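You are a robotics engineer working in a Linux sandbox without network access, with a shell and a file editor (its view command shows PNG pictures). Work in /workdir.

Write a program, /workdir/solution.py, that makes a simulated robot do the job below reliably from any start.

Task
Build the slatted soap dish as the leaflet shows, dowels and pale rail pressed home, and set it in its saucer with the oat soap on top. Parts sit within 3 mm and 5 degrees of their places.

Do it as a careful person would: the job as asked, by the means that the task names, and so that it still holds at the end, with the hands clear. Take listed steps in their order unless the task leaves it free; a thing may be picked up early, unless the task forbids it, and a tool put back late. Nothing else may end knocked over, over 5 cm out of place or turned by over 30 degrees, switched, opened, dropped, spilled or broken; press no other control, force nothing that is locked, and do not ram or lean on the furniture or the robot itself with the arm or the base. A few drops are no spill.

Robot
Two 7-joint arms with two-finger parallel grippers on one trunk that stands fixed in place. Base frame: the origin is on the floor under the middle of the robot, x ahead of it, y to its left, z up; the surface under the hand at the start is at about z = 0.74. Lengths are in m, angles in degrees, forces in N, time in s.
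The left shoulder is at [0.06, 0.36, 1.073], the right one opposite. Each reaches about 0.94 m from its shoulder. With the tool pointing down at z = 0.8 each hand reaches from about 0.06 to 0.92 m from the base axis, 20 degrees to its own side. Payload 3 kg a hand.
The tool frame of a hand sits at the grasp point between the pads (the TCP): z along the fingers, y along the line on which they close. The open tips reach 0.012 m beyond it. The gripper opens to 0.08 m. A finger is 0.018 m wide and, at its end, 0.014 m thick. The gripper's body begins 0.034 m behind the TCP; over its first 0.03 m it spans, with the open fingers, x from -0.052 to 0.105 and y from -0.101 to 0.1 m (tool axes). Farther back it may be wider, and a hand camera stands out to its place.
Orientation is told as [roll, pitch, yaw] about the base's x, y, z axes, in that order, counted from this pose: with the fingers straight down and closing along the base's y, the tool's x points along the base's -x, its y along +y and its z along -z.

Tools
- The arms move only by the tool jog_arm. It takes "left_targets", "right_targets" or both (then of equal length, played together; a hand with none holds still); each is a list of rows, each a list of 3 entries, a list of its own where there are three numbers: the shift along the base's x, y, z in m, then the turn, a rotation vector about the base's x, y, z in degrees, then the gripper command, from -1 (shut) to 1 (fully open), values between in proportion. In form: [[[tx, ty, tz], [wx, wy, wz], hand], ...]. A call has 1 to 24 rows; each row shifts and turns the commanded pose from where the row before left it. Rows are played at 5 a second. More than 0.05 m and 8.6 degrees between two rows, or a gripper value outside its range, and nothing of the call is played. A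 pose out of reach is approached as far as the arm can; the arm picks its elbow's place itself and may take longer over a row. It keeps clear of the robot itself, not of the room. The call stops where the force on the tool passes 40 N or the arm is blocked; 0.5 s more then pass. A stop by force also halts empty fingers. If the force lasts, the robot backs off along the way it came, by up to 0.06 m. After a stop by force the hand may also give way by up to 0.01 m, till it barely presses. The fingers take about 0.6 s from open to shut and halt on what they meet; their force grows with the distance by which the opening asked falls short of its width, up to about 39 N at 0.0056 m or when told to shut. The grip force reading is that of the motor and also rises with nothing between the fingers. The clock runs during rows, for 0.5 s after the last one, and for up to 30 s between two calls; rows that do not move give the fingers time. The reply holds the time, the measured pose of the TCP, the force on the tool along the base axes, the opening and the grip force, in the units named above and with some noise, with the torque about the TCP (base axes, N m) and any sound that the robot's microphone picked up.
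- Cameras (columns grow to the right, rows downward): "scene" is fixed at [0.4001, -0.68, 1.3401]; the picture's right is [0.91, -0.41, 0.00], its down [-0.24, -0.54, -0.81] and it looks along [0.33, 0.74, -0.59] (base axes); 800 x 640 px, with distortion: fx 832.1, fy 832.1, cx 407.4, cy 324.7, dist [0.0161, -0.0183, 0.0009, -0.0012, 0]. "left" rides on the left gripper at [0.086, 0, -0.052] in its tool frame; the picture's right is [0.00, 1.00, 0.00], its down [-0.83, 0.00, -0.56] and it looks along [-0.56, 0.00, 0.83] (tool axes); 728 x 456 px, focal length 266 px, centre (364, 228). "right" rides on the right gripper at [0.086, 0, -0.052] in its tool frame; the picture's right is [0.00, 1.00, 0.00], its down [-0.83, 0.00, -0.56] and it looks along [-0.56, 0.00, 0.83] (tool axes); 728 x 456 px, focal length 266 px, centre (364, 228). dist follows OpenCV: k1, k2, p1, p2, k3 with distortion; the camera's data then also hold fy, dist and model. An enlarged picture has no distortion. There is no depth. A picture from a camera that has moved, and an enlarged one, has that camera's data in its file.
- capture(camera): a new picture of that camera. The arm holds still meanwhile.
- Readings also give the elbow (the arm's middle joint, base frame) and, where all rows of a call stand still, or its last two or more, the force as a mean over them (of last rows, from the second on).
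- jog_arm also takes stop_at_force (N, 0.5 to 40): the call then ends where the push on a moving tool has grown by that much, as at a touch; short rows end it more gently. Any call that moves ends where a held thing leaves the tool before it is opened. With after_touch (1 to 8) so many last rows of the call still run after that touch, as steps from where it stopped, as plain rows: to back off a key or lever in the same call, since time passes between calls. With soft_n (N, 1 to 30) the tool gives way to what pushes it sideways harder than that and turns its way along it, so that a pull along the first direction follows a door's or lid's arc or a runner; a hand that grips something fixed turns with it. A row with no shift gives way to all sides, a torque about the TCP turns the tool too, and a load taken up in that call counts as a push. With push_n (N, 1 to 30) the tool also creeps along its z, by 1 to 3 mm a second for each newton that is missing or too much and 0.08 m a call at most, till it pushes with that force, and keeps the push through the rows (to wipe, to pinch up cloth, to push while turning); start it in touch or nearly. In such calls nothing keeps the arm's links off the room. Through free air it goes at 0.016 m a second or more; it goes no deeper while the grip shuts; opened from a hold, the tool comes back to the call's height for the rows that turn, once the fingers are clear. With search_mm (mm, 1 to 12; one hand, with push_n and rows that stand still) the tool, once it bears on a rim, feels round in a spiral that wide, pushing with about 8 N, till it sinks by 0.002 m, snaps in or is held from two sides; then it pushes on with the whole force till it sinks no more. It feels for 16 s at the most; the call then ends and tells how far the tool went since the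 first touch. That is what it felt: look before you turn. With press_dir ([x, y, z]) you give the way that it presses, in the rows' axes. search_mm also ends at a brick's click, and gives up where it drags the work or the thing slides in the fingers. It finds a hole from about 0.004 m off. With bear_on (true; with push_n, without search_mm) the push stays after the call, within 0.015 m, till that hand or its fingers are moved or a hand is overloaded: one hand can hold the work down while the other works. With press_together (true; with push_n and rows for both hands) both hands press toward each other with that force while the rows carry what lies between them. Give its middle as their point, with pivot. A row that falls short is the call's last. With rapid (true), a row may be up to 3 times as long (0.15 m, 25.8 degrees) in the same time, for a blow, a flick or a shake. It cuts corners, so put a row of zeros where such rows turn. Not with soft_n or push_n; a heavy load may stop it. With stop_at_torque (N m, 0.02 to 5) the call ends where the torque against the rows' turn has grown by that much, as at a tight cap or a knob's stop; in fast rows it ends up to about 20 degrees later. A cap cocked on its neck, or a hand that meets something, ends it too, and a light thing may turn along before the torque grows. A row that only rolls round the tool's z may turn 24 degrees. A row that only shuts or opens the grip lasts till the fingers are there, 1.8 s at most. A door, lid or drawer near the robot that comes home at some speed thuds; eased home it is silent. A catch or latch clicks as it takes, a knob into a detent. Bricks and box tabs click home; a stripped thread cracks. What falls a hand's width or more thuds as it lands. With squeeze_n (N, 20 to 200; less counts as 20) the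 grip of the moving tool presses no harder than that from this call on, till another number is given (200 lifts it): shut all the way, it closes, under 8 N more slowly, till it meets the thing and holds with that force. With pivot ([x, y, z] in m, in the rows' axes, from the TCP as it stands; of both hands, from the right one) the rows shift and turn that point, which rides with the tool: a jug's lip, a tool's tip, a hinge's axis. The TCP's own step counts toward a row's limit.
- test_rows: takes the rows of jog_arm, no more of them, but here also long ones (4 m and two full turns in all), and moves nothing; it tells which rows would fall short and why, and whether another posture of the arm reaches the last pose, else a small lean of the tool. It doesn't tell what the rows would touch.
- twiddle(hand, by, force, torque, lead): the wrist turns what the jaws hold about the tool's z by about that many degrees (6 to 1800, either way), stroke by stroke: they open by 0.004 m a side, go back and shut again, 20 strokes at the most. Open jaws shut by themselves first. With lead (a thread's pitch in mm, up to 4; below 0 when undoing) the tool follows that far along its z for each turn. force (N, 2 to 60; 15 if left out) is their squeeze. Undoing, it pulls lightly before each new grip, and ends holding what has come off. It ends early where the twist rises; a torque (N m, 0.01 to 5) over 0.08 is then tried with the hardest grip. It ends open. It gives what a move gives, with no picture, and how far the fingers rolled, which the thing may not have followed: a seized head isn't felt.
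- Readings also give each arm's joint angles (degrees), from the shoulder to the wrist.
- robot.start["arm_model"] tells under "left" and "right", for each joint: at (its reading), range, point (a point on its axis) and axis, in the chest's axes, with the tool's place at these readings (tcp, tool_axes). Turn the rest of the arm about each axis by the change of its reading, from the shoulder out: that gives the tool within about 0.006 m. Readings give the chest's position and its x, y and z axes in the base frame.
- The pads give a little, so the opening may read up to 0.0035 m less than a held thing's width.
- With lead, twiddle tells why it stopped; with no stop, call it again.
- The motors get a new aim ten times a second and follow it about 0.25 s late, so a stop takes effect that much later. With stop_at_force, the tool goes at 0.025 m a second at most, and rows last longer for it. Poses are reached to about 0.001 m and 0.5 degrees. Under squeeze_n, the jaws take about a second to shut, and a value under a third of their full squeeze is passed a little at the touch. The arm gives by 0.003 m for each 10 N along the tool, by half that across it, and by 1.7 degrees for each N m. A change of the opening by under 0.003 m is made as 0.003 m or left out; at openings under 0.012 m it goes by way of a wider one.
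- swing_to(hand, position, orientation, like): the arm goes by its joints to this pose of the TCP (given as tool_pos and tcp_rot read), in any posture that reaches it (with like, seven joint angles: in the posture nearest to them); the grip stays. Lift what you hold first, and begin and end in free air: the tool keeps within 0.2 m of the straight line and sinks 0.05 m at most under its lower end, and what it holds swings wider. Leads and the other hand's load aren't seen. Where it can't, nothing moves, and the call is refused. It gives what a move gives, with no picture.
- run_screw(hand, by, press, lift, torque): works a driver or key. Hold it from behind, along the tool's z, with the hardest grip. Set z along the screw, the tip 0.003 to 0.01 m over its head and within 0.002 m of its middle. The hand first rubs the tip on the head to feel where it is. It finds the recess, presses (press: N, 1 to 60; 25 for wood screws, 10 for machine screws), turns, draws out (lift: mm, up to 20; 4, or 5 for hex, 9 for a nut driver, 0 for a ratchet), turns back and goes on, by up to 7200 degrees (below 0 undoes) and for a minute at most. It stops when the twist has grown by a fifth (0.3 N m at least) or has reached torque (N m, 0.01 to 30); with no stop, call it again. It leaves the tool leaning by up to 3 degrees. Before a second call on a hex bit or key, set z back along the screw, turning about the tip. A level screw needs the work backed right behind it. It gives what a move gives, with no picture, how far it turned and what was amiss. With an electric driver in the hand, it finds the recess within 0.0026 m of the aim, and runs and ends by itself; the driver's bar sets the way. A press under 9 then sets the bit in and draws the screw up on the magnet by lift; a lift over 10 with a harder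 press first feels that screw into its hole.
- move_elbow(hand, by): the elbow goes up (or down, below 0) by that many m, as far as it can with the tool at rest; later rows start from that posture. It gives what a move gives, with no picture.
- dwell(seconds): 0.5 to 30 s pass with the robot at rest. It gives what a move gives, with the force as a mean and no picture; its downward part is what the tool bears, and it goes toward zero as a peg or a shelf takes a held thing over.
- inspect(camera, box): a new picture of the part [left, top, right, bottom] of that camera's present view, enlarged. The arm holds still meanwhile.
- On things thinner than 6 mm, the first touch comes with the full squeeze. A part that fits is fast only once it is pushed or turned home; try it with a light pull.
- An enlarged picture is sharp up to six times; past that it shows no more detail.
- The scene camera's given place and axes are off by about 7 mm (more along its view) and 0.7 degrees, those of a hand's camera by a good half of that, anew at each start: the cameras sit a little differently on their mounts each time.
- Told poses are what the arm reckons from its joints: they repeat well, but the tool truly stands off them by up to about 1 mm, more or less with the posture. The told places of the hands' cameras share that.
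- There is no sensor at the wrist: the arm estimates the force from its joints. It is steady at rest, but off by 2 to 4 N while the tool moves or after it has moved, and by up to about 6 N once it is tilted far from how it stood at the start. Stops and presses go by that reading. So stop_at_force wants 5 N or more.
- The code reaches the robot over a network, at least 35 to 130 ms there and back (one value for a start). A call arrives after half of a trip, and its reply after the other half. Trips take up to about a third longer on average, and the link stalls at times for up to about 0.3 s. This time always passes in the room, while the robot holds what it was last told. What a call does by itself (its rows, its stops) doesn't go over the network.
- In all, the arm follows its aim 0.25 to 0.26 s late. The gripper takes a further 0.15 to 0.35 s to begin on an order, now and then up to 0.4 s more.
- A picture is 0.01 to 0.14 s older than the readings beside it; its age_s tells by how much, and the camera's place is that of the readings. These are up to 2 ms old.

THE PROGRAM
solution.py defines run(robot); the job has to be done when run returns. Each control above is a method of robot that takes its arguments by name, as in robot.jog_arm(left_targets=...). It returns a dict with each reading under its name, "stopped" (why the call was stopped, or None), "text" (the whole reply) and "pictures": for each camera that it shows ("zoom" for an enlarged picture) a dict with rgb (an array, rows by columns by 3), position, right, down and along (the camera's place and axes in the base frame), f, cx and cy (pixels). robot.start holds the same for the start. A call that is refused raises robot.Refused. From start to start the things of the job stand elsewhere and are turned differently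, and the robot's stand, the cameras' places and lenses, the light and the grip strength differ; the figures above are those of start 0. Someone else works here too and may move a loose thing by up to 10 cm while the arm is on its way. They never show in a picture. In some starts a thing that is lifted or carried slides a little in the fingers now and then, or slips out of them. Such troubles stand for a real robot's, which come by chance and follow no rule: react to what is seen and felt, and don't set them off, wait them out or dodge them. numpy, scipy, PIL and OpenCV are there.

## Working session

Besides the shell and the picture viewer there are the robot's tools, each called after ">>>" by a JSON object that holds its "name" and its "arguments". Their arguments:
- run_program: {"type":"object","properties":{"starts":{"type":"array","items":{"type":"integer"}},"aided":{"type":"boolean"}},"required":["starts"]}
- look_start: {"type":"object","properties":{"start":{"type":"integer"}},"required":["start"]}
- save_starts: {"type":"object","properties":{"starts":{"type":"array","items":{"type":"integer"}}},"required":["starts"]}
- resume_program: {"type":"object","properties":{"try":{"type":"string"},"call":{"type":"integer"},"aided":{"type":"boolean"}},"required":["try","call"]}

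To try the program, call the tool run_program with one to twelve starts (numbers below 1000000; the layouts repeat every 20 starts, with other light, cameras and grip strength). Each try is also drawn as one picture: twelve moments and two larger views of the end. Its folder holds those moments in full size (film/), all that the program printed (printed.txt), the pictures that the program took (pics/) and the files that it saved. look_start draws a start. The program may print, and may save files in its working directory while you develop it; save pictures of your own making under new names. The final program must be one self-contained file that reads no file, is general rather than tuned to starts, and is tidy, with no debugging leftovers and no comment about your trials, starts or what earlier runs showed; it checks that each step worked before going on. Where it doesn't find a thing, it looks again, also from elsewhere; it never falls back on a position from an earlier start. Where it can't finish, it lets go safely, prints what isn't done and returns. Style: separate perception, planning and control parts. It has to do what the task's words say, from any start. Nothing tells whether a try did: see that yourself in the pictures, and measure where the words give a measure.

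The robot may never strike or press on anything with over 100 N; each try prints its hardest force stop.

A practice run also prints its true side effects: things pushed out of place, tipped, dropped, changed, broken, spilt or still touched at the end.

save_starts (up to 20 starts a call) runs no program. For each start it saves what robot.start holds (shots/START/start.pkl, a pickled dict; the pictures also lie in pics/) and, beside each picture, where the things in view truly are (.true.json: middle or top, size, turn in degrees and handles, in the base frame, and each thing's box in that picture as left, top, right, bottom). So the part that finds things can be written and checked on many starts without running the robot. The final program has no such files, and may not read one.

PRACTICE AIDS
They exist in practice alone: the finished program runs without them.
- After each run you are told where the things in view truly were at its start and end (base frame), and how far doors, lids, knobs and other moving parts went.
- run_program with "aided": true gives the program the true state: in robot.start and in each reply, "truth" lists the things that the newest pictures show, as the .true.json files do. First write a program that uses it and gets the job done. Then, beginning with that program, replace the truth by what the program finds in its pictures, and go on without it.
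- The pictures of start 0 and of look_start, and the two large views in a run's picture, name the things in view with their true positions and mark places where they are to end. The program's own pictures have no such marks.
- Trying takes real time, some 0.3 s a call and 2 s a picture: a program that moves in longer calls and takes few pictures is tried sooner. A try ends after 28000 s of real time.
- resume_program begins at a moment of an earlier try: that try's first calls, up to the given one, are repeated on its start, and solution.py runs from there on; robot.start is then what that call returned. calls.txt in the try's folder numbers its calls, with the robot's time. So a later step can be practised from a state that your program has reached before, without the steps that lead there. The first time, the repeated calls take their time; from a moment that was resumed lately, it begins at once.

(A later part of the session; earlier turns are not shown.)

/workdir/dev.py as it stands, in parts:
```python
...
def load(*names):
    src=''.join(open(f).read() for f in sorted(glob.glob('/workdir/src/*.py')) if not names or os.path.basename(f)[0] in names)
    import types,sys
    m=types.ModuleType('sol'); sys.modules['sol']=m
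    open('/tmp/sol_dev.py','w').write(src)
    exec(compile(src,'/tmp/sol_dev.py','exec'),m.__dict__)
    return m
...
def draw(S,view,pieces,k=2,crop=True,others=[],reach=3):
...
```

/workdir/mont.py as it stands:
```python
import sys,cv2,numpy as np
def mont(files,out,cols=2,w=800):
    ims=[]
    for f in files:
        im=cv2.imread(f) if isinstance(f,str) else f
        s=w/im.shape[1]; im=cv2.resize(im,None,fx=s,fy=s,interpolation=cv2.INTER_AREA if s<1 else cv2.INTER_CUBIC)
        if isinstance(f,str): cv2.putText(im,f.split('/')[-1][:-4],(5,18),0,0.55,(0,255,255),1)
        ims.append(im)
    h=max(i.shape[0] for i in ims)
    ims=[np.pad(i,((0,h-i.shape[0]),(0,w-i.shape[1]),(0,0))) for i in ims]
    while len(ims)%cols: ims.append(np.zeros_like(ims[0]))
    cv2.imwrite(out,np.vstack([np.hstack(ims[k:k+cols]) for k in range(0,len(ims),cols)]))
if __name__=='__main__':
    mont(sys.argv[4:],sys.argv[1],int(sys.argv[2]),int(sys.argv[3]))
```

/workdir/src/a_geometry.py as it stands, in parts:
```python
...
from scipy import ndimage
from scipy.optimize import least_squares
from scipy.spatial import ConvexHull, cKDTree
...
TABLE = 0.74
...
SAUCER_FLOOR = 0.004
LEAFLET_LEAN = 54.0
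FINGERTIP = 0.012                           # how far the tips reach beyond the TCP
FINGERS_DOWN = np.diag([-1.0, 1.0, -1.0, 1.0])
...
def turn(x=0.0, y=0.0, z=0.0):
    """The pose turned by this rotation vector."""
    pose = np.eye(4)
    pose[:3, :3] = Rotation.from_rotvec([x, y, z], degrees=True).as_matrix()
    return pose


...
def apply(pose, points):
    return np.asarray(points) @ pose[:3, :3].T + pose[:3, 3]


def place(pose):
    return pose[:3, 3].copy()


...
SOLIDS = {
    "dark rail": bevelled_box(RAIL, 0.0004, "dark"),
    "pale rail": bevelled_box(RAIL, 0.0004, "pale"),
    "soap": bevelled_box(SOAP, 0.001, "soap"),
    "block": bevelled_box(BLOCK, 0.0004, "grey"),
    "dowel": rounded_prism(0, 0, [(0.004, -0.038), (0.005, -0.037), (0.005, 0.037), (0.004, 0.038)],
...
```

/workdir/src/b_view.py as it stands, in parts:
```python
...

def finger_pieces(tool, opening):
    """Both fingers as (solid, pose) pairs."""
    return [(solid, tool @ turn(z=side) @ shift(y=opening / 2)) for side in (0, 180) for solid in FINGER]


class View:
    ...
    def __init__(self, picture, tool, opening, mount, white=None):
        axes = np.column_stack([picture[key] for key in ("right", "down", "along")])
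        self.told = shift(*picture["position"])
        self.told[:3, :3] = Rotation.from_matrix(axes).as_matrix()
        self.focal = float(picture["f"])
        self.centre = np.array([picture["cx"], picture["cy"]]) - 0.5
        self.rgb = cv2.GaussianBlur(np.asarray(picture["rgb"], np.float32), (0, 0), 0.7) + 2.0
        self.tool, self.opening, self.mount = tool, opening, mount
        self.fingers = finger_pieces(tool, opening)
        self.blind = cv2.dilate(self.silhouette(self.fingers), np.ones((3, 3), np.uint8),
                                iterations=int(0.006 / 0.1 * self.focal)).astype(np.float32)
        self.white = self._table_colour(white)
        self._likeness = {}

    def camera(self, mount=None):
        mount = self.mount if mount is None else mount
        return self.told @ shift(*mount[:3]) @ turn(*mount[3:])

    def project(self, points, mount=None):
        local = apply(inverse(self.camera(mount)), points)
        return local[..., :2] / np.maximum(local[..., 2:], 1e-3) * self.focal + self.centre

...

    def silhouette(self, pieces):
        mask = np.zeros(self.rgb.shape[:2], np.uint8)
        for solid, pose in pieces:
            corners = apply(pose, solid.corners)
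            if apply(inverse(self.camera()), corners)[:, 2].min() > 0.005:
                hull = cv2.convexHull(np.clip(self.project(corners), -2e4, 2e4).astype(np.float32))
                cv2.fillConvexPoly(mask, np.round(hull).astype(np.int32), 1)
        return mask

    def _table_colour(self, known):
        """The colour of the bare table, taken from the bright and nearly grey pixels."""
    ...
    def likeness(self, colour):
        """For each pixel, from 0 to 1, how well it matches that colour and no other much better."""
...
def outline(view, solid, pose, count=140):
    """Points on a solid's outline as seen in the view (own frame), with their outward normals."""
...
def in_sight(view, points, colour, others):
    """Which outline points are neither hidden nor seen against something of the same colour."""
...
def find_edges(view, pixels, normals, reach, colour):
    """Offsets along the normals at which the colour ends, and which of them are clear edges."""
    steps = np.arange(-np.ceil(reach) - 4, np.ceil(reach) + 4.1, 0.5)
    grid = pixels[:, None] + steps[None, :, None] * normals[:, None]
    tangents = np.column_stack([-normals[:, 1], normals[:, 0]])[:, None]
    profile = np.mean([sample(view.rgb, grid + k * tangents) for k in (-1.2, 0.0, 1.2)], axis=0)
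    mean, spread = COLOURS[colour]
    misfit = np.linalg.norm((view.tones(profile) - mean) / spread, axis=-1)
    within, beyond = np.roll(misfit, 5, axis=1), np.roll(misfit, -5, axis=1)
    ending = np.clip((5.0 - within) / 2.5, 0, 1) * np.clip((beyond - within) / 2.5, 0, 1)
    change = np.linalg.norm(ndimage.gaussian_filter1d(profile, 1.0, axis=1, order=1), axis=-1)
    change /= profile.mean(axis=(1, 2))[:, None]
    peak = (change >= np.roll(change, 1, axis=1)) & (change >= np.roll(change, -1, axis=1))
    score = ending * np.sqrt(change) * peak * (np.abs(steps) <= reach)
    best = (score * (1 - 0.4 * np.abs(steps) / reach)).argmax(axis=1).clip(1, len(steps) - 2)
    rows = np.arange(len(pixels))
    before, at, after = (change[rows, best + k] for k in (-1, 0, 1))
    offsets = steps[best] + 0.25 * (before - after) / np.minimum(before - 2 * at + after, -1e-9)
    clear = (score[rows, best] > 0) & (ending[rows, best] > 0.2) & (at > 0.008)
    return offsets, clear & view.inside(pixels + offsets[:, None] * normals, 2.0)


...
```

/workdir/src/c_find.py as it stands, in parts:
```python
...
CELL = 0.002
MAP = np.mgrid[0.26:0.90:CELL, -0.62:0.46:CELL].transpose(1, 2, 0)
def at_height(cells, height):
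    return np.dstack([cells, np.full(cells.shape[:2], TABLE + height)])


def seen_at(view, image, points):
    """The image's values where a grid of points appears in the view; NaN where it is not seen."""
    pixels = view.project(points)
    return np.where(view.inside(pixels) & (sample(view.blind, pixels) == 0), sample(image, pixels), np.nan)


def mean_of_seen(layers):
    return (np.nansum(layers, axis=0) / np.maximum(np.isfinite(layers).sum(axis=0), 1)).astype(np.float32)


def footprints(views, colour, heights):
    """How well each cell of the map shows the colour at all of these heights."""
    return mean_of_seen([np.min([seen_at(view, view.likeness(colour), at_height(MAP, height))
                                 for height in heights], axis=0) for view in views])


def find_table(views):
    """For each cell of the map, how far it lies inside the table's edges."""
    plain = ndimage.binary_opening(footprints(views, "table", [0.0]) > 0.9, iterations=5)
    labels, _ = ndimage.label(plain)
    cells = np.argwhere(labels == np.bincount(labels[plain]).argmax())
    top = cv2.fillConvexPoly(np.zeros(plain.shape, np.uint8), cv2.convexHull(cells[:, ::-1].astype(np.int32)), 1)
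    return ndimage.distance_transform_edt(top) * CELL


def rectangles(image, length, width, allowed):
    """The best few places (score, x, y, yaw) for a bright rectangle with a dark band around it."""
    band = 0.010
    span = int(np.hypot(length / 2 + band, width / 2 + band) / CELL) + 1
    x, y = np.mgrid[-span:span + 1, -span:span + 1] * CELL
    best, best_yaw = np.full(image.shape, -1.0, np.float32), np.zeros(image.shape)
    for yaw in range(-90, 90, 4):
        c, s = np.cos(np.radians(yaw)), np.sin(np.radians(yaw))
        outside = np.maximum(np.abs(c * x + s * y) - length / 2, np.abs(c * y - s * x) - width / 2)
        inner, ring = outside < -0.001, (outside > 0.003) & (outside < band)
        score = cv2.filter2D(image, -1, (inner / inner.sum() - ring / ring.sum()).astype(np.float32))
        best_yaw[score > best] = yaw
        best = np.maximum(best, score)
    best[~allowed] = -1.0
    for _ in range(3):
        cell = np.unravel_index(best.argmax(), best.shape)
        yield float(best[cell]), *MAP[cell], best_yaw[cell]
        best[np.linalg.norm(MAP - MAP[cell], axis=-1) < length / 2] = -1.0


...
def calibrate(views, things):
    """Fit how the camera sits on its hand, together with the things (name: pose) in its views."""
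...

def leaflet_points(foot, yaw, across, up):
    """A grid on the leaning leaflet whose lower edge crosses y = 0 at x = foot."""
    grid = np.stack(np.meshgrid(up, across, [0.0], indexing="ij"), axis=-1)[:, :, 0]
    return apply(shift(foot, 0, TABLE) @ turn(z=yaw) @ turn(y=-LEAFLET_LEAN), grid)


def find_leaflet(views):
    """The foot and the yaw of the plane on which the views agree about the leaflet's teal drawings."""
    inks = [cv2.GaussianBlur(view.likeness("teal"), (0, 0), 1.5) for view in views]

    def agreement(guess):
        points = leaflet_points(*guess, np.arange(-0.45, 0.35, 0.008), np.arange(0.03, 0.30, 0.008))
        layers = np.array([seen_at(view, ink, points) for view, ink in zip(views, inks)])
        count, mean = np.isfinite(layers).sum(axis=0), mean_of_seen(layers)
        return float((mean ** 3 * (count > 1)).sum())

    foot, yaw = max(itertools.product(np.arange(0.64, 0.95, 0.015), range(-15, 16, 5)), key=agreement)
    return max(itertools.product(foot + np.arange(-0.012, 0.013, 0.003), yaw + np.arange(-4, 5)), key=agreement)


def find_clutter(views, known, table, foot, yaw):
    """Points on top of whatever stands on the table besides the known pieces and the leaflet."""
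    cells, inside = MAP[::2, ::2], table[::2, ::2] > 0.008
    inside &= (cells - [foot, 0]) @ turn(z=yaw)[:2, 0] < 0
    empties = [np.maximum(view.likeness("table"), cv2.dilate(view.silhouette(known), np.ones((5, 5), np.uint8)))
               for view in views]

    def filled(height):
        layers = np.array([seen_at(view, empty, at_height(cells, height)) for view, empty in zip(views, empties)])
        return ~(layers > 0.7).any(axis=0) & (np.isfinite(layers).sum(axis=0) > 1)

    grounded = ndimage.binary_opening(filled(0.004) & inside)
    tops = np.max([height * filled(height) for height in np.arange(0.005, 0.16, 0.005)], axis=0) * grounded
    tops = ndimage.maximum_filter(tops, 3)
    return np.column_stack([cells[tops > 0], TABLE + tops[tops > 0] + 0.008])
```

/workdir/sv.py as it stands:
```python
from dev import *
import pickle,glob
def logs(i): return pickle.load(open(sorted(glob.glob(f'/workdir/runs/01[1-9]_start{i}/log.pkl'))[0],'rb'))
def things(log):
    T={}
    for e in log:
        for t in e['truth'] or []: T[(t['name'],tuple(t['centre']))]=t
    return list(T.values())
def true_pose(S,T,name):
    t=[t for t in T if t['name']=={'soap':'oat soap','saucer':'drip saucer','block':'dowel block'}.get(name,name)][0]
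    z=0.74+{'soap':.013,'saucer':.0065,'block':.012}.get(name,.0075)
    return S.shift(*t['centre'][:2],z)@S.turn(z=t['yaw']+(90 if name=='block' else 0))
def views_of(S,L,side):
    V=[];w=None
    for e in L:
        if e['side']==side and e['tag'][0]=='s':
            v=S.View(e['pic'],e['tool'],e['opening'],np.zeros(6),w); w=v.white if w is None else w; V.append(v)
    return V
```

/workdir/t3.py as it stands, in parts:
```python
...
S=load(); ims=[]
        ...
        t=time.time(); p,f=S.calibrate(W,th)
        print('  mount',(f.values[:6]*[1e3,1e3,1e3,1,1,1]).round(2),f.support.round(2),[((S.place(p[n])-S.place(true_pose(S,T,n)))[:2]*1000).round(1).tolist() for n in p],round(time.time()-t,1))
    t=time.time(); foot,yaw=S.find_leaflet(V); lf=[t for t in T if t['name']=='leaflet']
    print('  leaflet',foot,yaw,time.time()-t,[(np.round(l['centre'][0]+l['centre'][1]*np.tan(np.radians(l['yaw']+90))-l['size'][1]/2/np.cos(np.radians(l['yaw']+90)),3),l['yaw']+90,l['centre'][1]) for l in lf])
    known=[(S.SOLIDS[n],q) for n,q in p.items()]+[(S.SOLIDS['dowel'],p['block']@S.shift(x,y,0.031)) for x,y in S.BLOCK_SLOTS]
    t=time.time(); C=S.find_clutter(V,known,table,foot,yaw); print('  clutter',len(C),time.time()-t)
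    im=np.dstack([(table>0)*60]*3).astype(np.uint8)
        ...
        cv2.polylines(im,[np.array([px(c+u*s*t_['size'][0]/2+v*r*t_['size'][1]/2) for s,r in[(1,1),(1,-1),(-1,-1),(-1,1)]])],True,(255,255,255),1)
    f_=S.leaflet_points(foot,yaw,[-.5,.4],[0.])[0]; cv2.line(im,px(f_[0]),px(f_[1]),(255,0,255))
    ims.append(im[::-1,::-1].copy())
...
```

View /workdir/v/a.png

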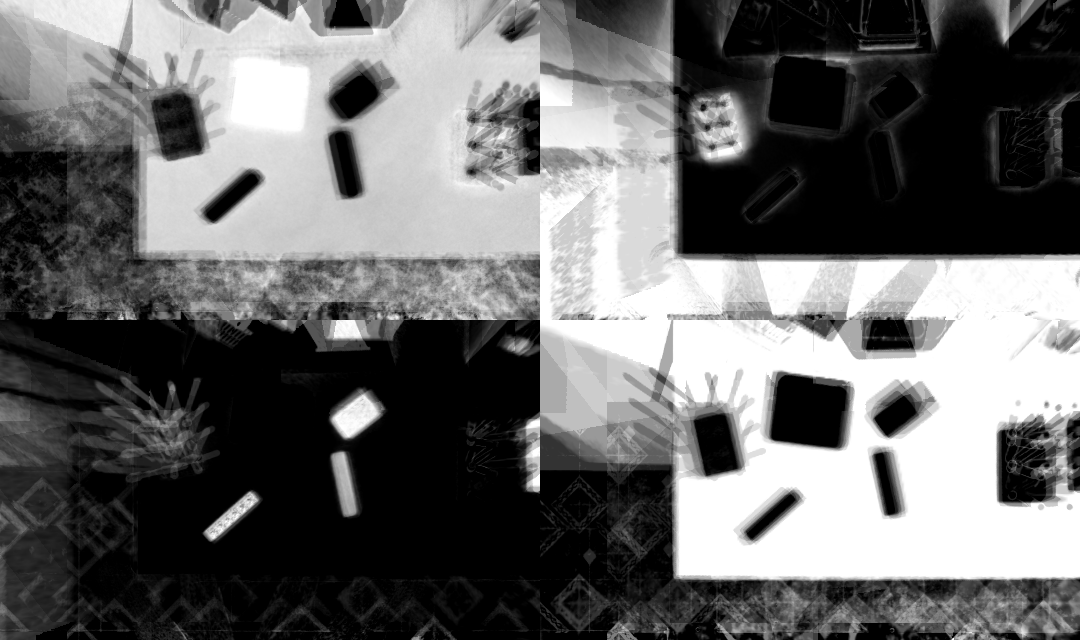

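```bash
cd /workdir; python3 - <<'EOF'
p='/workdir/src/c_find.py'; s=open(p).read()
s=s.replace('def find_leaflet(views):','def find_leaflet(views, known):').replace('''    inks = [cv2.GaussianBlur(view.likeness("teal"), (0, 0), 1.5) for view in views]''','''    inks = [cv2.GaussianBlur(view.likeness("teal") * (1 - view.silhouette(known, 2)), (0, 0), 1.5) for view in views]''')
s=s.replace('''    empties = [np.maximum(view.likeness("table"), cv2.dilate(view.silhouette(known), np.ones((5, 5), np.uint8)))
               for view in views]''','''    empties = [np.maximum(view.likeness("table"), view.silhouette(known, 2)) for view in views]''')
open(p,'w').write(s)
p='/workdir/src/b_view.py'; s=open(p).read()
s=s.replace('''    def silhouette(self, pieces):
''','''    def silhouette(self, pieces, margin):
        """A mask of the pixels that the pieces cover, grown by the margin in pixels."""
''').replace('''        return mask

''','''        return cv2.dilate(mask, np.ones((2 * margin + 1, 2 * margin + 1), np.uint8))

''',1).replace('''        self.blind = cv2.dilate(self.silhouette(self.fingers), np.ones((3, 3), np.uint8),
                                iterations=int(0.006 / 0.1 * self.focal)).astype(np.float32)''','''        self.blind = self.silhouette(self.fingers, int(0.06 * self.focal)).astype(np.float32)''')
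open(p,'w').write(s)
p='/workdir/t3.py'; s=open(p).read()
k=s[s.index('    known=['):s.index('    t=time.time(); C=')]
s=s.replace(k,'').replace('    t=time.time(); foot,yaw=S.find_leaflet(V)',k+'    t=time.time(); foot,yaw=S.find_leaflet(V,known)')
open(p,'w').write(s)
EOF
python3 t3.py
```

```text
start 0 [[(0.73, 4), (0.34, 618), (0.31, 67)], [(0.84, 5), (0.35, 64), (0.35, 64)], [(0.9, 5), (0.4, 194), (0.3, 45)], [(0.93, 4), (0.28, 70), (0.27, 78)], [(0.48, 3), (0.22, 61)]] 3.0
  mount [-3.06  1.45 -2.52  0.05  0.15 -0.21] [0.99 0.96 0.95 0.77 0.81] [[0.5, 1.4], [1.3, 1.4], [1.7, 0.8], [1.5, 0.9], [1.0, 0.8]] 1.0
  mount [-2.62  0.58 -1.09  0.04 -0.4   0.08] [0.98 0.86 0.9  0.68 0.75] [[-0.0, 2.6], [0.4, 1.1], [1.0, 0.3], [1.1, 1.0], [1.4, 2.4]] 1.3
  leaflet 0.7720000000000001 5 0.37317490577697754 [(np.float64(0.799), 2.0, -0.118)]
  clutter 1048 0.42683959007263184
start 1 [[(0.79, 4), (0.36, 451), (0.35, 61)], [(0.73, 2), (0.31, 62), (0.3, 66)], [(0.81, 0), (0.28, 40), (0.27, 40)], [(0.25, 442)], [(0.33, 19)]] 2.8
  mount [ 0.98  0.61  4.94  0.3  -0.15 -0.64] [0.99 0.9  0.9  0.54 0.24] [[-0.2, -0.5], [0.7, 0.2], [1.2, 0.2], [-72.7, -437.6], [-2.2, -4.2]] 1.4
  mount [-1.34 -4.7   0.55 -0.11 -0.04  0.33] [0.99 0.93 0.83 0.38 0.25] [[-1.8, 0.4], [-1.3, 0.7], [-0.3, -0.3], [-75.7, -438.8], [-1.3, -5.9]] 1.3
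  leaflet 0.7660000000000001 -1 0.376312255859375 [(np.float64(0.785), -2.0, -0.014)]
  clutter 496 0.4578680992126465
start 2 [[(0.66, 4), (0.4, 581), (0.36, 613)], [(0.67, 6), (0.3, 58), (0.28, 296)], [(0.84, 3), (0.29, 39), (0.28, 41)], [(0.84, 8), (0.29, 388), (0.28, 69)], [(0.55, 4), (0.43, 147), (0.32, 153)]] 2.8
  mount [-4.94 -0.19 -7.9   0.48  0.04  0.22] [0.99 0.94 0.95 0.72 0.84] [[0.4, -1.0], [1.5, -1.6], [1.0, -1.5], [1.1, -1.1], [0.7, -0.4]] 1.1
  mount [ 0.18 -0.53 12.57  0.31  0.1   0.02] [0.99 0.98 0.92 0.64 0.79] [[0.2, -0.2], [1.1, -0.7], [0.8, -0.8], [1.0, -0.1], [1.1, 0.5]] 1.2
  leaflet 0.7750000000000001 6 0.378157377243042 []
  clutter 1538 0.448148250579834
start 5 [[(0.63, 3), (0.39, 569), (0.37, 607)], [(0.77, 2), (0.34, 65), (0.33, 62)], [(0.78, 5), (0.46, 291), (0.34, 333)], [(0.82, 4), (0.25, 75), (0.24, 351)], [(0.44, 9), (0.28, 242), (0.22, 289)]] 2.7
  mount [ 2.72  2.27 -0.94 -0.52  0.1   0.16] [0.98 0.94 0.85 0.69 0.84] [[0.1, 0.2], [0.7, -0.7], [1.4, -1.0], [0.9, 0.1], [-0.0, -0.0]] 1.2
  mount [-1.61  4.14 -0.26  0.04 -0.24  0.34] [0.99 0.89 0.81 0.67 0.8 ] [[-0.5, 2.6], [-0.1, 1.3], [0.4, 0.9], [0.4, 2.3], [-0.7, 2.4]] 1.3
  leaflet 0.7330000000000001 6 0.3793647289276123 [(np.float64(0.749), 4.0, 0.045)]
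  clutter 2056 0.47248291969299316
start 8 [[(0.57, 2), (0.45, 339), (0.35, 276)], [(0.79, 1), (0.39, 347), (0.34, 65)], [(0.8, 1), (0.39, 189), (0.33, 315)], [(0.88, 2), (0.26, 73), (0.24, 75)], [(0.53, 1), (0.42, 119), (0.34, 149)]] 2.8
  mount [-1.97 -1.5   4.82  0.2  -0.03 -0.22] [0.99 0.95 0.92 0.61 0.87] [[0.3, -0.1], [-0.2, 1.0], [0.8, 0.8], [-0.2, 0.3], [0.0, 1.4]] 1.2
  mount [-1.65 -3.18 -6.85  0.31  0.02  0.12] [0.98 0.93 0.82 0.68 0.76] [[-1.0, 0.6], [-1.2, 3.0], [0.2, 1.4], [-1.2, 1.8], [-0.6, 4.8]] 1.2
  leaflet 0.6910000000000001 3 0.38071632385253906 [(np.float64(0.705), 1.0, -0.034)]
  clutter 2052 0.45100998878479004
start 13 [[(0.7, 4), (0.6, 392), (0.31, 412)], [(0.85, 6), (0.38, 542), (0.37, 59)], [(0.85, 5), (0.33, 254), (0.3, 36)], [(0.88, 2), (0.26, 73), (0.26, 76)], [(0.55, 4), (0.23, 684), (0.22, 60)]] 2.7
  mount [ 2.37 -1.05  0.68 -0.03  0.35 -0.12] [0.99 0.95 0.96 0.73 0.85] [[-1.2, -1.8], [-1.8, -1.7], [-0.4, -2.0], [-0.2, -0.3], [-1.6, -0.2]] 1.2
  mount [ 2.17 -3.43  8.13 -0.6   0.02 -0.44] [0.99 0.8  0.91 0.69 0.82] [[-0.7, -0.5], [-1.1, -0.4], [-0.1, -0.4], [0.4, -0.0], [-1.1, 0.3]] 1.2
  leaflet 0.7570000000000001 -7 0.36841559410095215 [(np.float64(0.772), -7.0, -0.071)]
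  clutter 1110 0.4522361755371094
```

View /workdir/v/a.png

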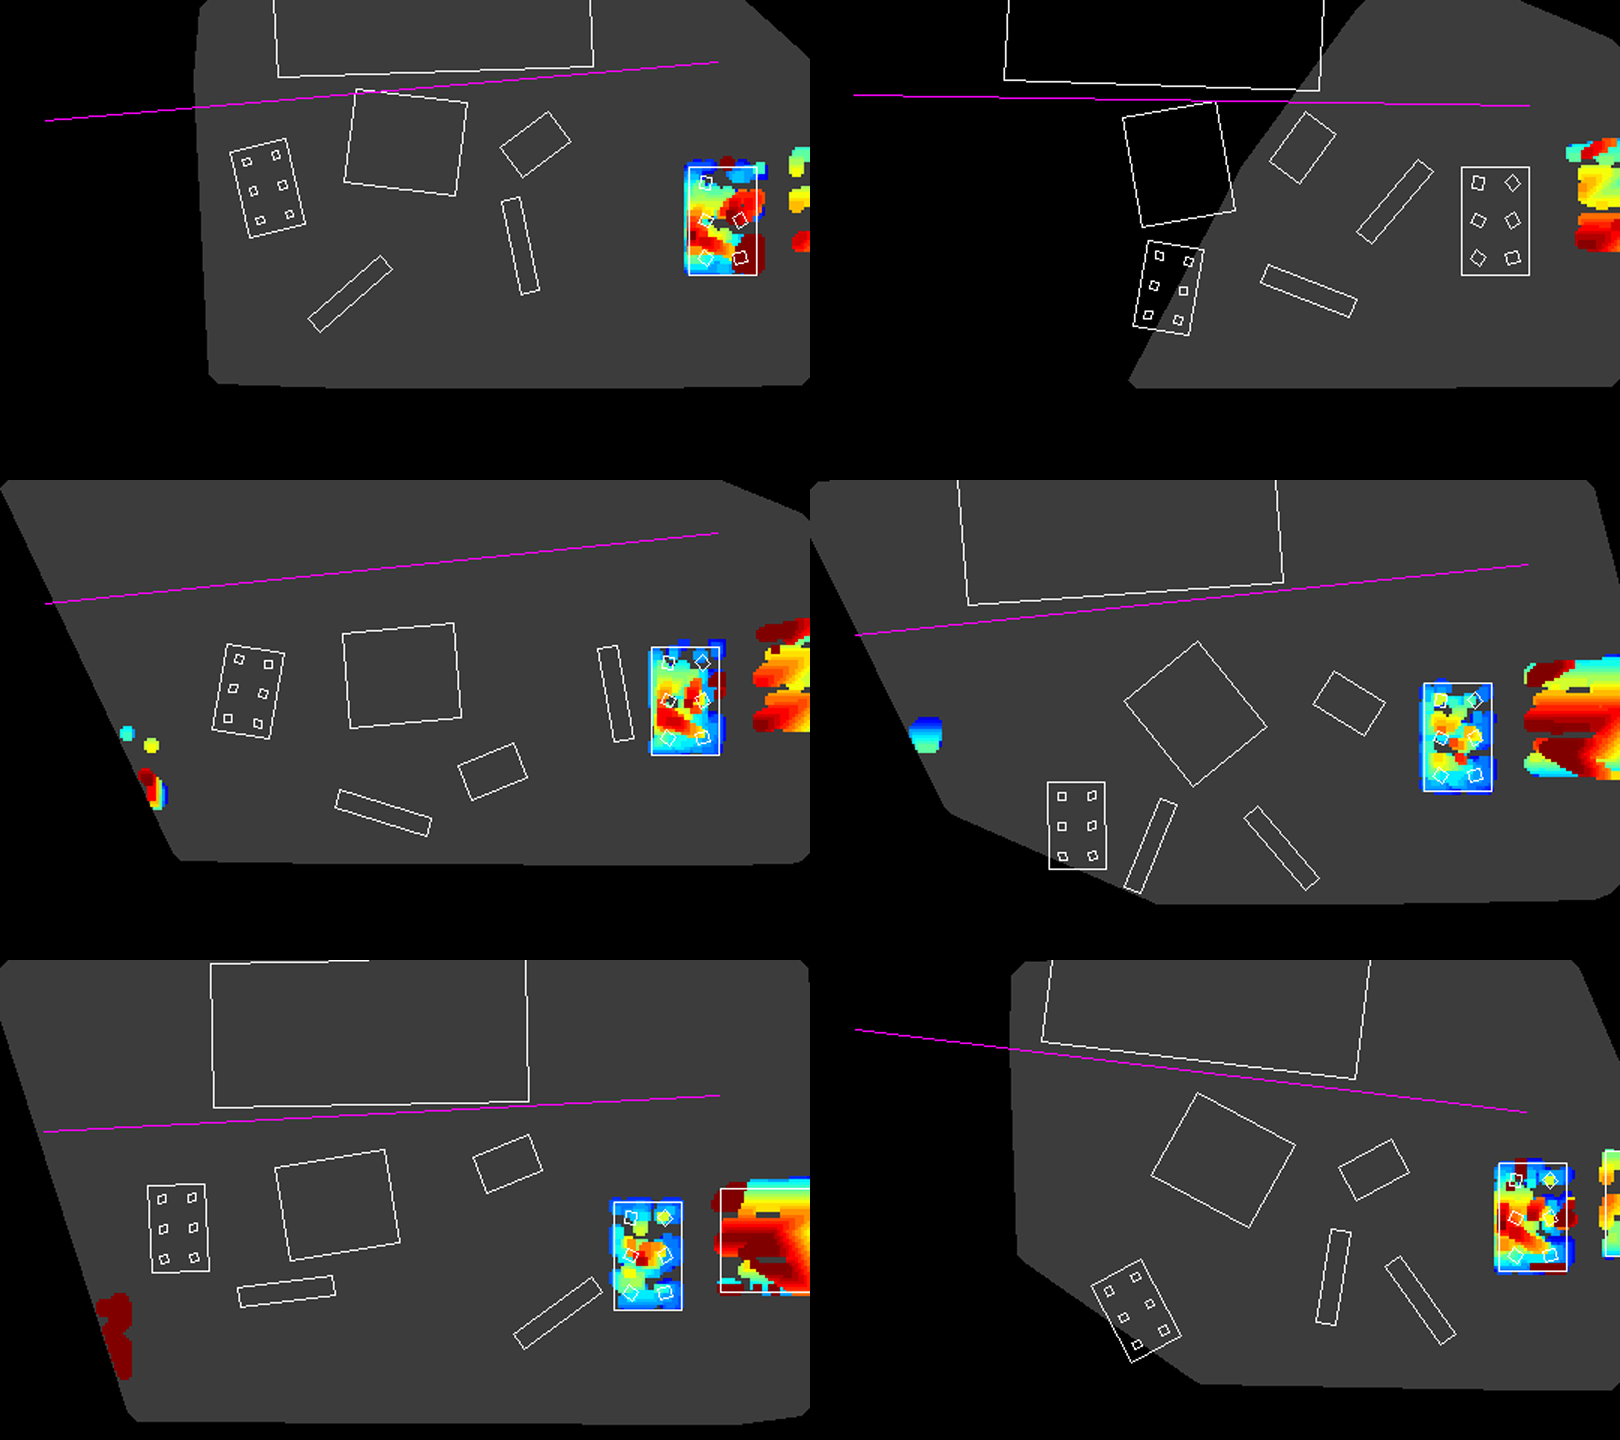

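```bash
cd /workdir; python3 - <<'EOF'
p='/workdir/src/c_find.py'; s=open(p).read()
old=s[s.index('def find_table'):s.index('def rectangles')]
s=s.replace(old,'''def find_table(views):
    """For each cell of the map, how far it lies inside the table's near and left edges."""
    plain = footprints(views, "table", [0.0]) > 0.5
    near = int(np.argmax(plain[:, :int(0.7 / CELL)].mean(axis=1) > 0.5))
    left = np.flatnonzero(plain[near:near + int(0.08 / CELL)].mean(axis=0) > 0.6).max(initial=0)
    return np.minimum(MAP[..., 0] - MAP[near, 0, 0], MAP[0, left, 1] - MAP[..., 1])


''')
s=s.replace('''        return ~(layers > 0.7).any(axis=0) & (np.isfinite(layers).sum(axis=0) > 1)''','''        return (mean_of_seen(layers) < 0.4) & (np.isfinite(layers).sum(axis=0) > 1)''')
s=s.replace('''    tops = ndimage.maximum_filter(tops, 3)
''','').replace('TABLE + tops[tops > 0] + 0.008','TABLE + tops[tops > 0] + 0.005').replace('np.arange(0.005, 0.16, 0.005)','np.arange(0.005, 0.11, 0.005)')
s=s.replace('def leaflet_points(foot, yaw, across, up):','def leaflet_points(foot, yaw, lean, across, up):').replace('turn(y=-LEAFLET_LEAN)','turn(y=-lean)')
old=s[s.index('    foot, yaw = max(itertools'):s.index('def find_clutter')]
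s=s.replace(old,'''    rough = np.array(max(itertools.product(np.arange(0.64, 0.95, 0.015), range(-15, 16, 5), [55.0]), key=agreement))
    simplex = np.vstack([rough, rough + np.diag([0.01, 3.0, 3.0])])
    return minimize(lambda guess: -agreement(guess), rough, method="Nelder-Mead",
                    options={"initial_simplex": simplex, "maxfev": 120}).x


''')
open(p,'w').write(s)
p='/workdir/src/a_geometry.py'; s=open(p).read()
s=s.replace('import least_squares','import least_squares, minimize').replace('LEAFLET_LEAN = 54.0\n',''); open(p,'w').write(s)
p='/workdir/t3.py'; s=open(p).read()
s=s.replace('foot,yaw=S.find_l','foot,yaw,lean=S.find_l').replace("'  leaflet',foot,yaw,time.time()-t","'  leaflet',np.round([foot,yaw,lean],3)").replace('points(foot,yaw,','points(foot,yaw,lean,').replace("        print('  mount'","        0 and print('  mount'").replace("; print('  clutter',len(C),time.time()-t)","")
open(p,'w').write(s)
EOF
python3 t3.py
```

```text
start 0 [[(0.73, 4), (0.34, 618), (0.31, 67)], [(0.84, 5), (0.35, 64), (0.35, 64)], [(0.9, 5), (0.4, 194), (0.3, 45)], [(0.93, 4), (0.28, 70), (0.27, 78)], [(0.48, 3), (0.22, 61)]] 2.8
  leaflet [ 0.781  3.152 55.395] [(np.float64(0.799), 2.0, -0.118)]
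start 1 [[(0.79, 4), (0.36, 451), (0.35, 61)], [(0.73, 2), (0.31, 62), (0.3, 66)], [(0.81, 0), (0.3, 172), (0.28, 40)], [(0.88, 2), (0.25, 442), (0.25, 73)], [(0.53, 3), (0.23, 58)]] 2.8
  leaflet [ 0.775 -4.269 55.204] [(np.float64(0.785), -2.0, -0.014)]
start 2 [[(0.66, 4), (0.4, 581), (0.36, 613)], [(0.67, 6), (0.3, 58), (0.28, 296)], [(0.84, 3), (0.29, 39), (0.28, 41)], [(0.84, 8), (0.29, 388), (0.28, 69)], [(0.55, 4)]] 3.0
  leaflet [ 0.774  6.427 54.909] []
start 5 [[(0.63, 3), (0.39, 569), (0.37, 607)], [(0.77, 2), (0.34, 65), (0.33, 62)], [(0.78, 5), (0.46, 291), (0.34, 333)], [(0.82, 4), (0.25, 75), (0.24, 351)], [(0.41, 10)]] 2.8
  leaflet [ 0.742  5.445 56.832] [(np.float64(0.749), 4.0, 0.045)]
start 8 [[(0.57, 2), (0.45, 339), (0.35, 276)], [(0.79, 1), (0.39, 347), (0.34, 65)], [(0.8, 1), (0.39, 189), (0.33, 315)], [(0.88, 2), (0.26, 73), (0.24, 75)], [(0.53, 1)]] 2.9
  leaflet [ 0.7    1.241 59.125] [(np.float64(0.705), 1.0, -0.034)]
start 13 [[(0.7, 4), (0.6, 392), (0.31, 412)], [(0.85, 6), (0.38, 542), (0.37, 59)], [(0.85, 5), (0.33, 254), (0.3, 36)], [(0.88, 2), (0.26, 73), (0.26, 76)], [(0.57, 1), (0.25, 743), (0.21, 59)]] 2.9
  leaflet [ 0.769 -7.251 58.595] [(np.float64(0.772), -7.0, -0.071)]
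```

View /workdir/v/a.png

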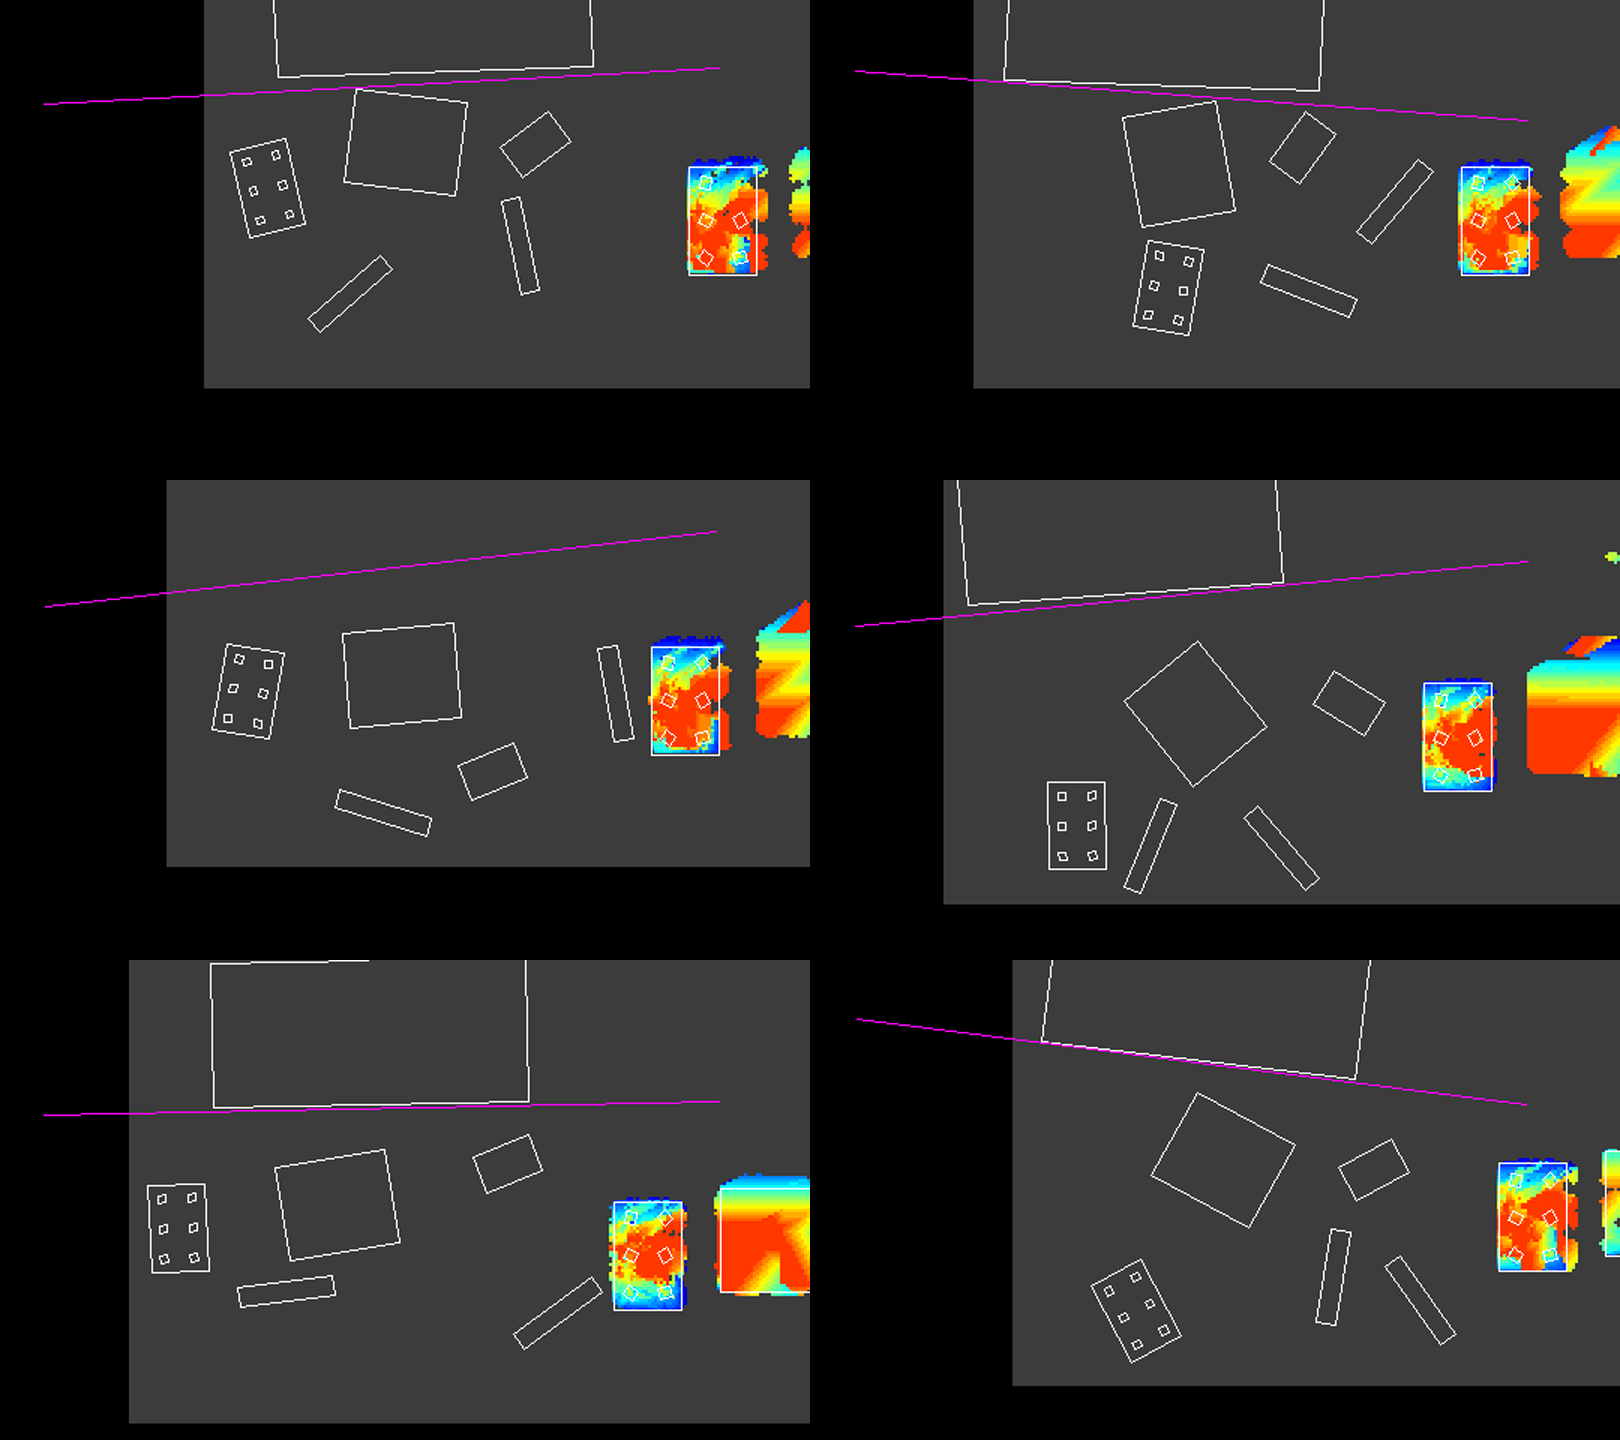

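```bash
cd /workdir; python3 - <<'EOF'
p='/workdir/src/c_find.py'; s=open(p).read()
old=s[s.index('def find_clutter'):]
s=s.replace(old,'''def find_clutter(views, known, table, foot, yaw):
    """Points on whatever else stands on the table, taken to rise steeply from its footprint's edge."""
    bare = mean_of_seen([seen_at(view, np.maximum(view.likeness("table"), view.silhouette(known, 2)),
                                 at_height(MAP, 0.004)) for view in views])
    before_leaflet = (MAP - [foot, 0]) @ turn(z=yaw)[:2, 0] < 0
    covered = ndimage.binary_opening((bare < 0.3) & (table > 0.008) & before_leaflet, iterations=2)
    inset = ndimage.distance_transform_edt(ndimage.binary_fill_holes(covered))[::2, ::2] * CELL
    tops = TABLE + np.minimum(0.025 + 3.5 * inset, 0.08)
    return np.column_stack([MAP[::2, ::2][inset > 0], tops[inset > 0]])
''')
open(p,'w').write(s)
EOF
cat > t6.py <<'EOF'
from sv import *
from mont import mont
import json
S=load(); ims=[]
for i in (0,2,8):
    L=logs(i); T=things(L)
    for side in ('left','right'):
        V=views_of(S,L,side)
        p,f=S.calibrate(V,{n:true_pose(S,T,n) for n in S.SIZES})
        for v in (V[3],V[1] if side=='left' else V[2]):
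            ims.append(draw(S,v,[(S.SOLIDS['saucer'],p['saucer'])],k=4))
mont(ims[:9],'v/a.png',3,600)
EOF
python3 t6.py
```

```text
(no output)
```

View /workdir/v/a.png

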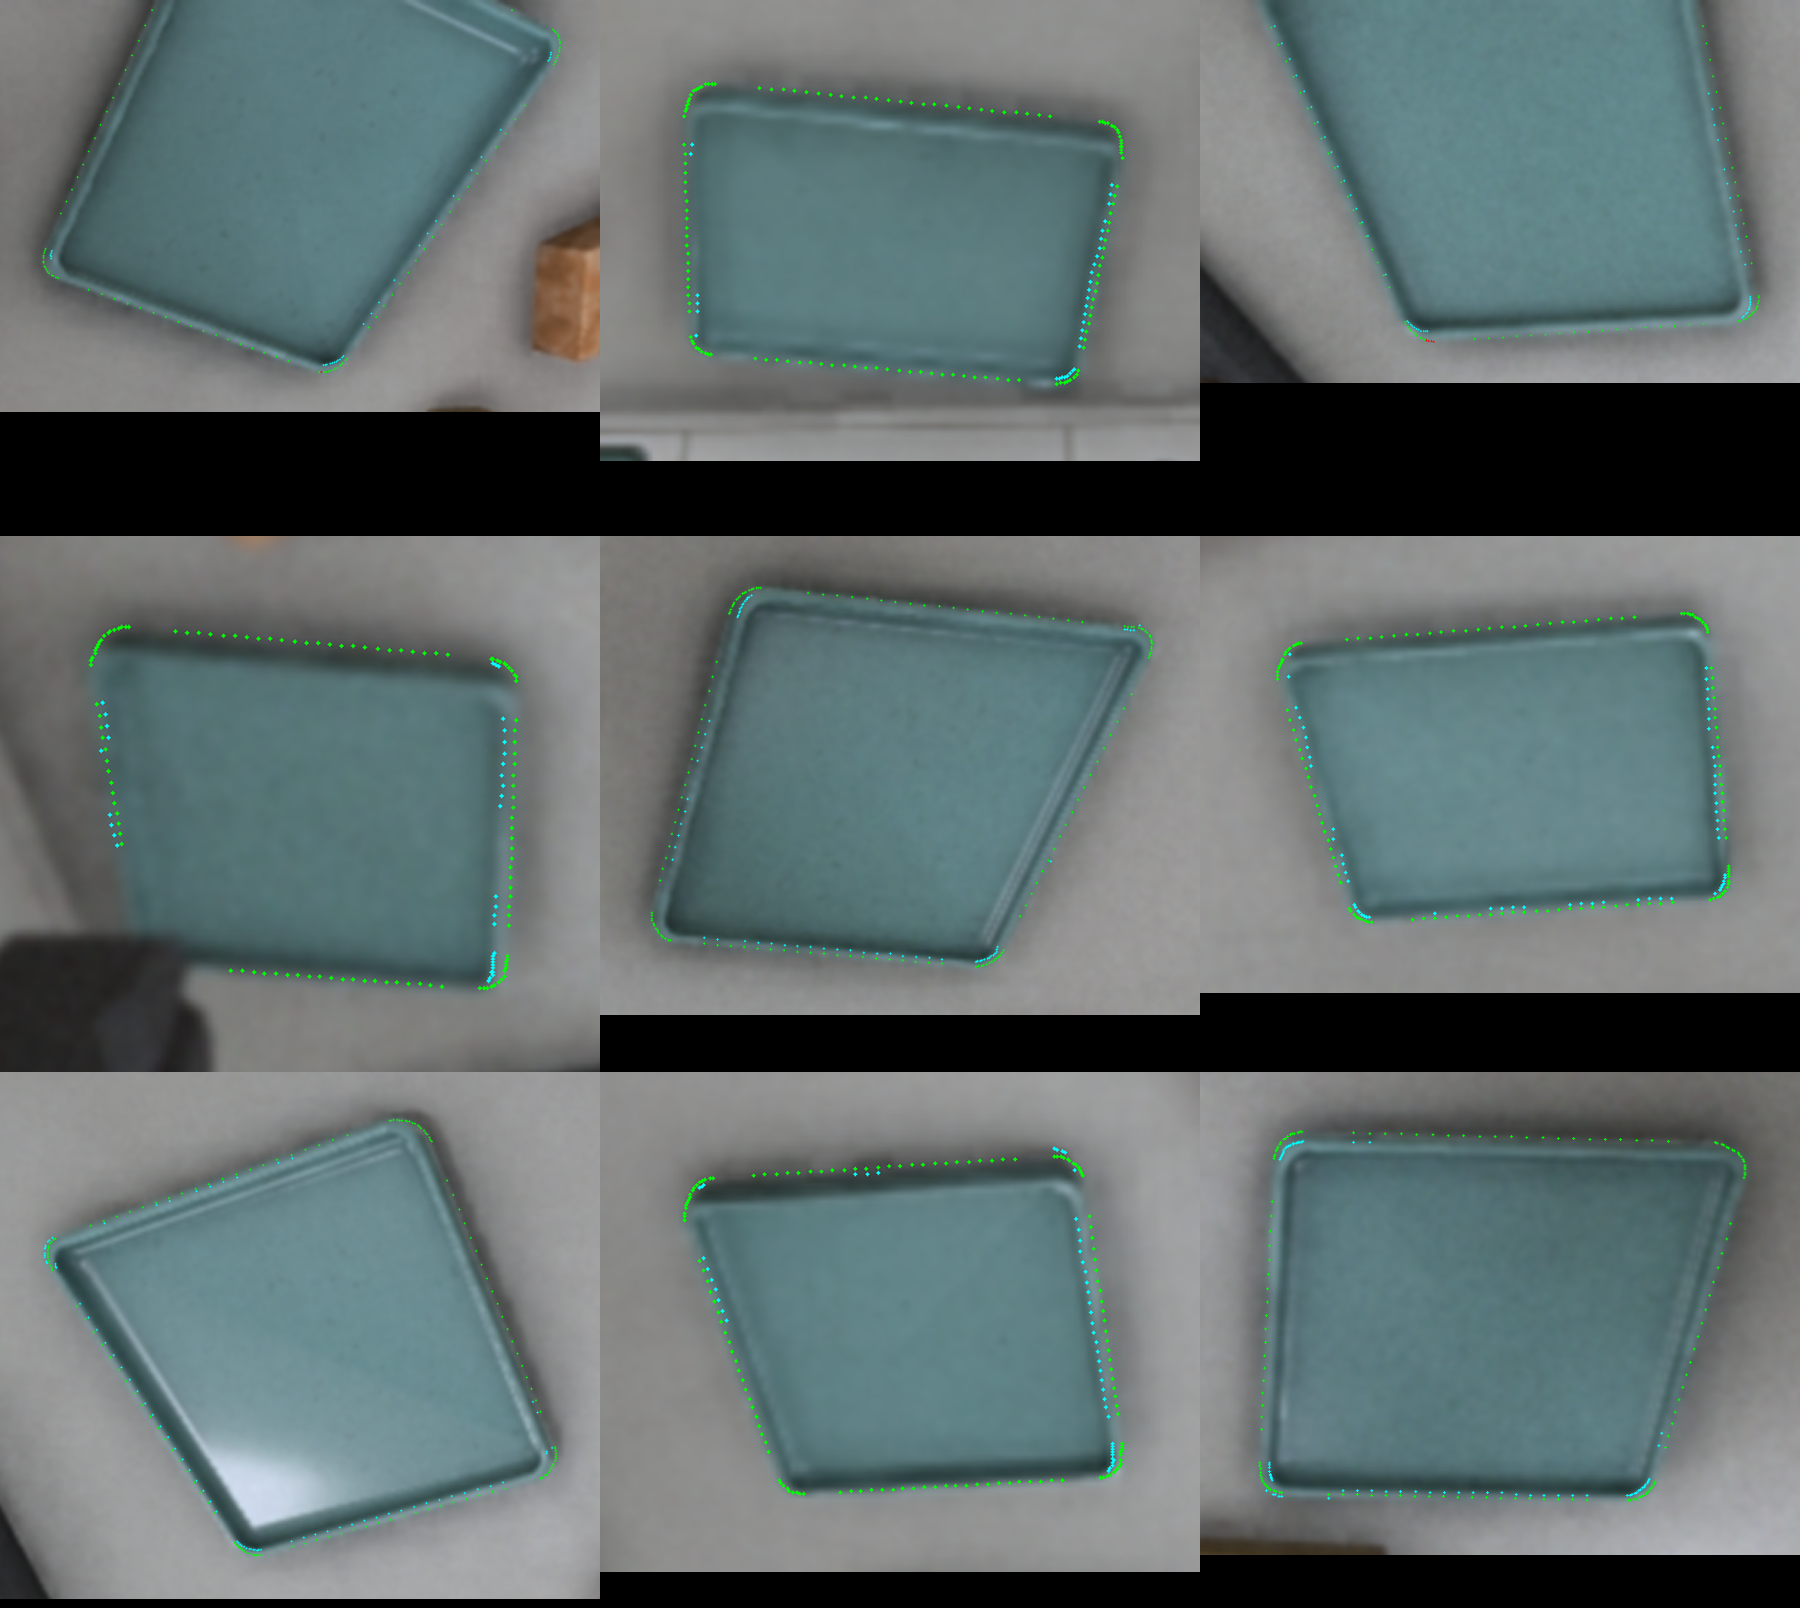

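```bash
cd /workdir; python3 - <<'EOF'
p='/workdir/src/b_view.py'; s=open(p).read()
s=s.replace('''    change = np.linalg.norm(ndimage.gaussian_filter1d(profile, 1.0, axis=1, order=1), axis=-1)
    change /= profile.mean(axis=(1, 2))[:, None]
''','''    slope = ndimage.gaussian_filter1d(profile / view.white, 1.0, axis=1, order=1) @ STRESS_TINT
    change = np.linalg.norm(slope, axis=-1) / (profile / view.white).mean(axis=(1, 2))[:, None]
''').replace('''}


def finger_pieces''','''}
STRESS_TINT = np.array([[0.5, 4.0, 0.0], [0.5, -4.0, -4.0], [0.5, 0.0, 4.0]], np.float32)


def finger_pieces''')
open(p,'w').write(s)
EOF
cat > t7.py <<'EOF'
from sv import *
S=load(); R=[];B={}
for i in (0,1,2,5,8,13):
    L=logs(i); T=things(L)
    for side in ('left','right'):
        V=views_of(S,L,side)
        p,f=S.calibrate(V,{n:true_pose(S,T,n) for n in S.SIZES})
        R.append(f.support)
        for n,P in p.items():
            for v in V:
                pts,nn=S.outline(v,S.SOLIDS[n],P); W=S.apply(P,pts); px=v.project(W)
                free=S.in_sight(v,W,S.SOLIDS[n].colour,[])
                if free.sum()<5: continue
                off,clear=S.find_edges(v,px[free],nn[free],2.5,S.SOLIDS[n].colour)
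                d=np.linalg.norm(S.place(v.camera())-S.place(P))/v.focal
                top=pts[free][:,2]>0
                B.setdefault((n,'top'),[]).extend(off[clear&top]); B.setdefault((n,'bot'),[]).extend(off[clear&~top])
print(np.mean(R,0).round(2),np.min(R,0).round(2))
for k,b in B.items(): print(k,np.percentile(b,[10,50,90]).round(2))
EOF
python3 t7.py
```

```text
[0.99 0.96 0.9  0.77 0.8 ] [0.95 0.86 0.77 0.68 0.75]
('dark rail', 'top') [-0.45 -0.14  0.07]
('dark rail', 'bot') [-0.44 -0.18  0.05]
('pale rail', 'top') [-0.31 -0.02  0.23]
('pale rail', 'bot') [-0.58 -0.12  0.13]
('soap', 'top') [-0.74 -0.37 -0.07]
('soap', 'bot') [-0.77 -0.35 -0.06]
('saucer', 'top') [-0.84 -0.18  0.38]
('saucer', 'bot') [-1.66 -0.48  0.1 ]
('block', 'top') [-0.39 -0.03  0.24]
('block', 'bot') [-0.39 -0.03  0.26]
```

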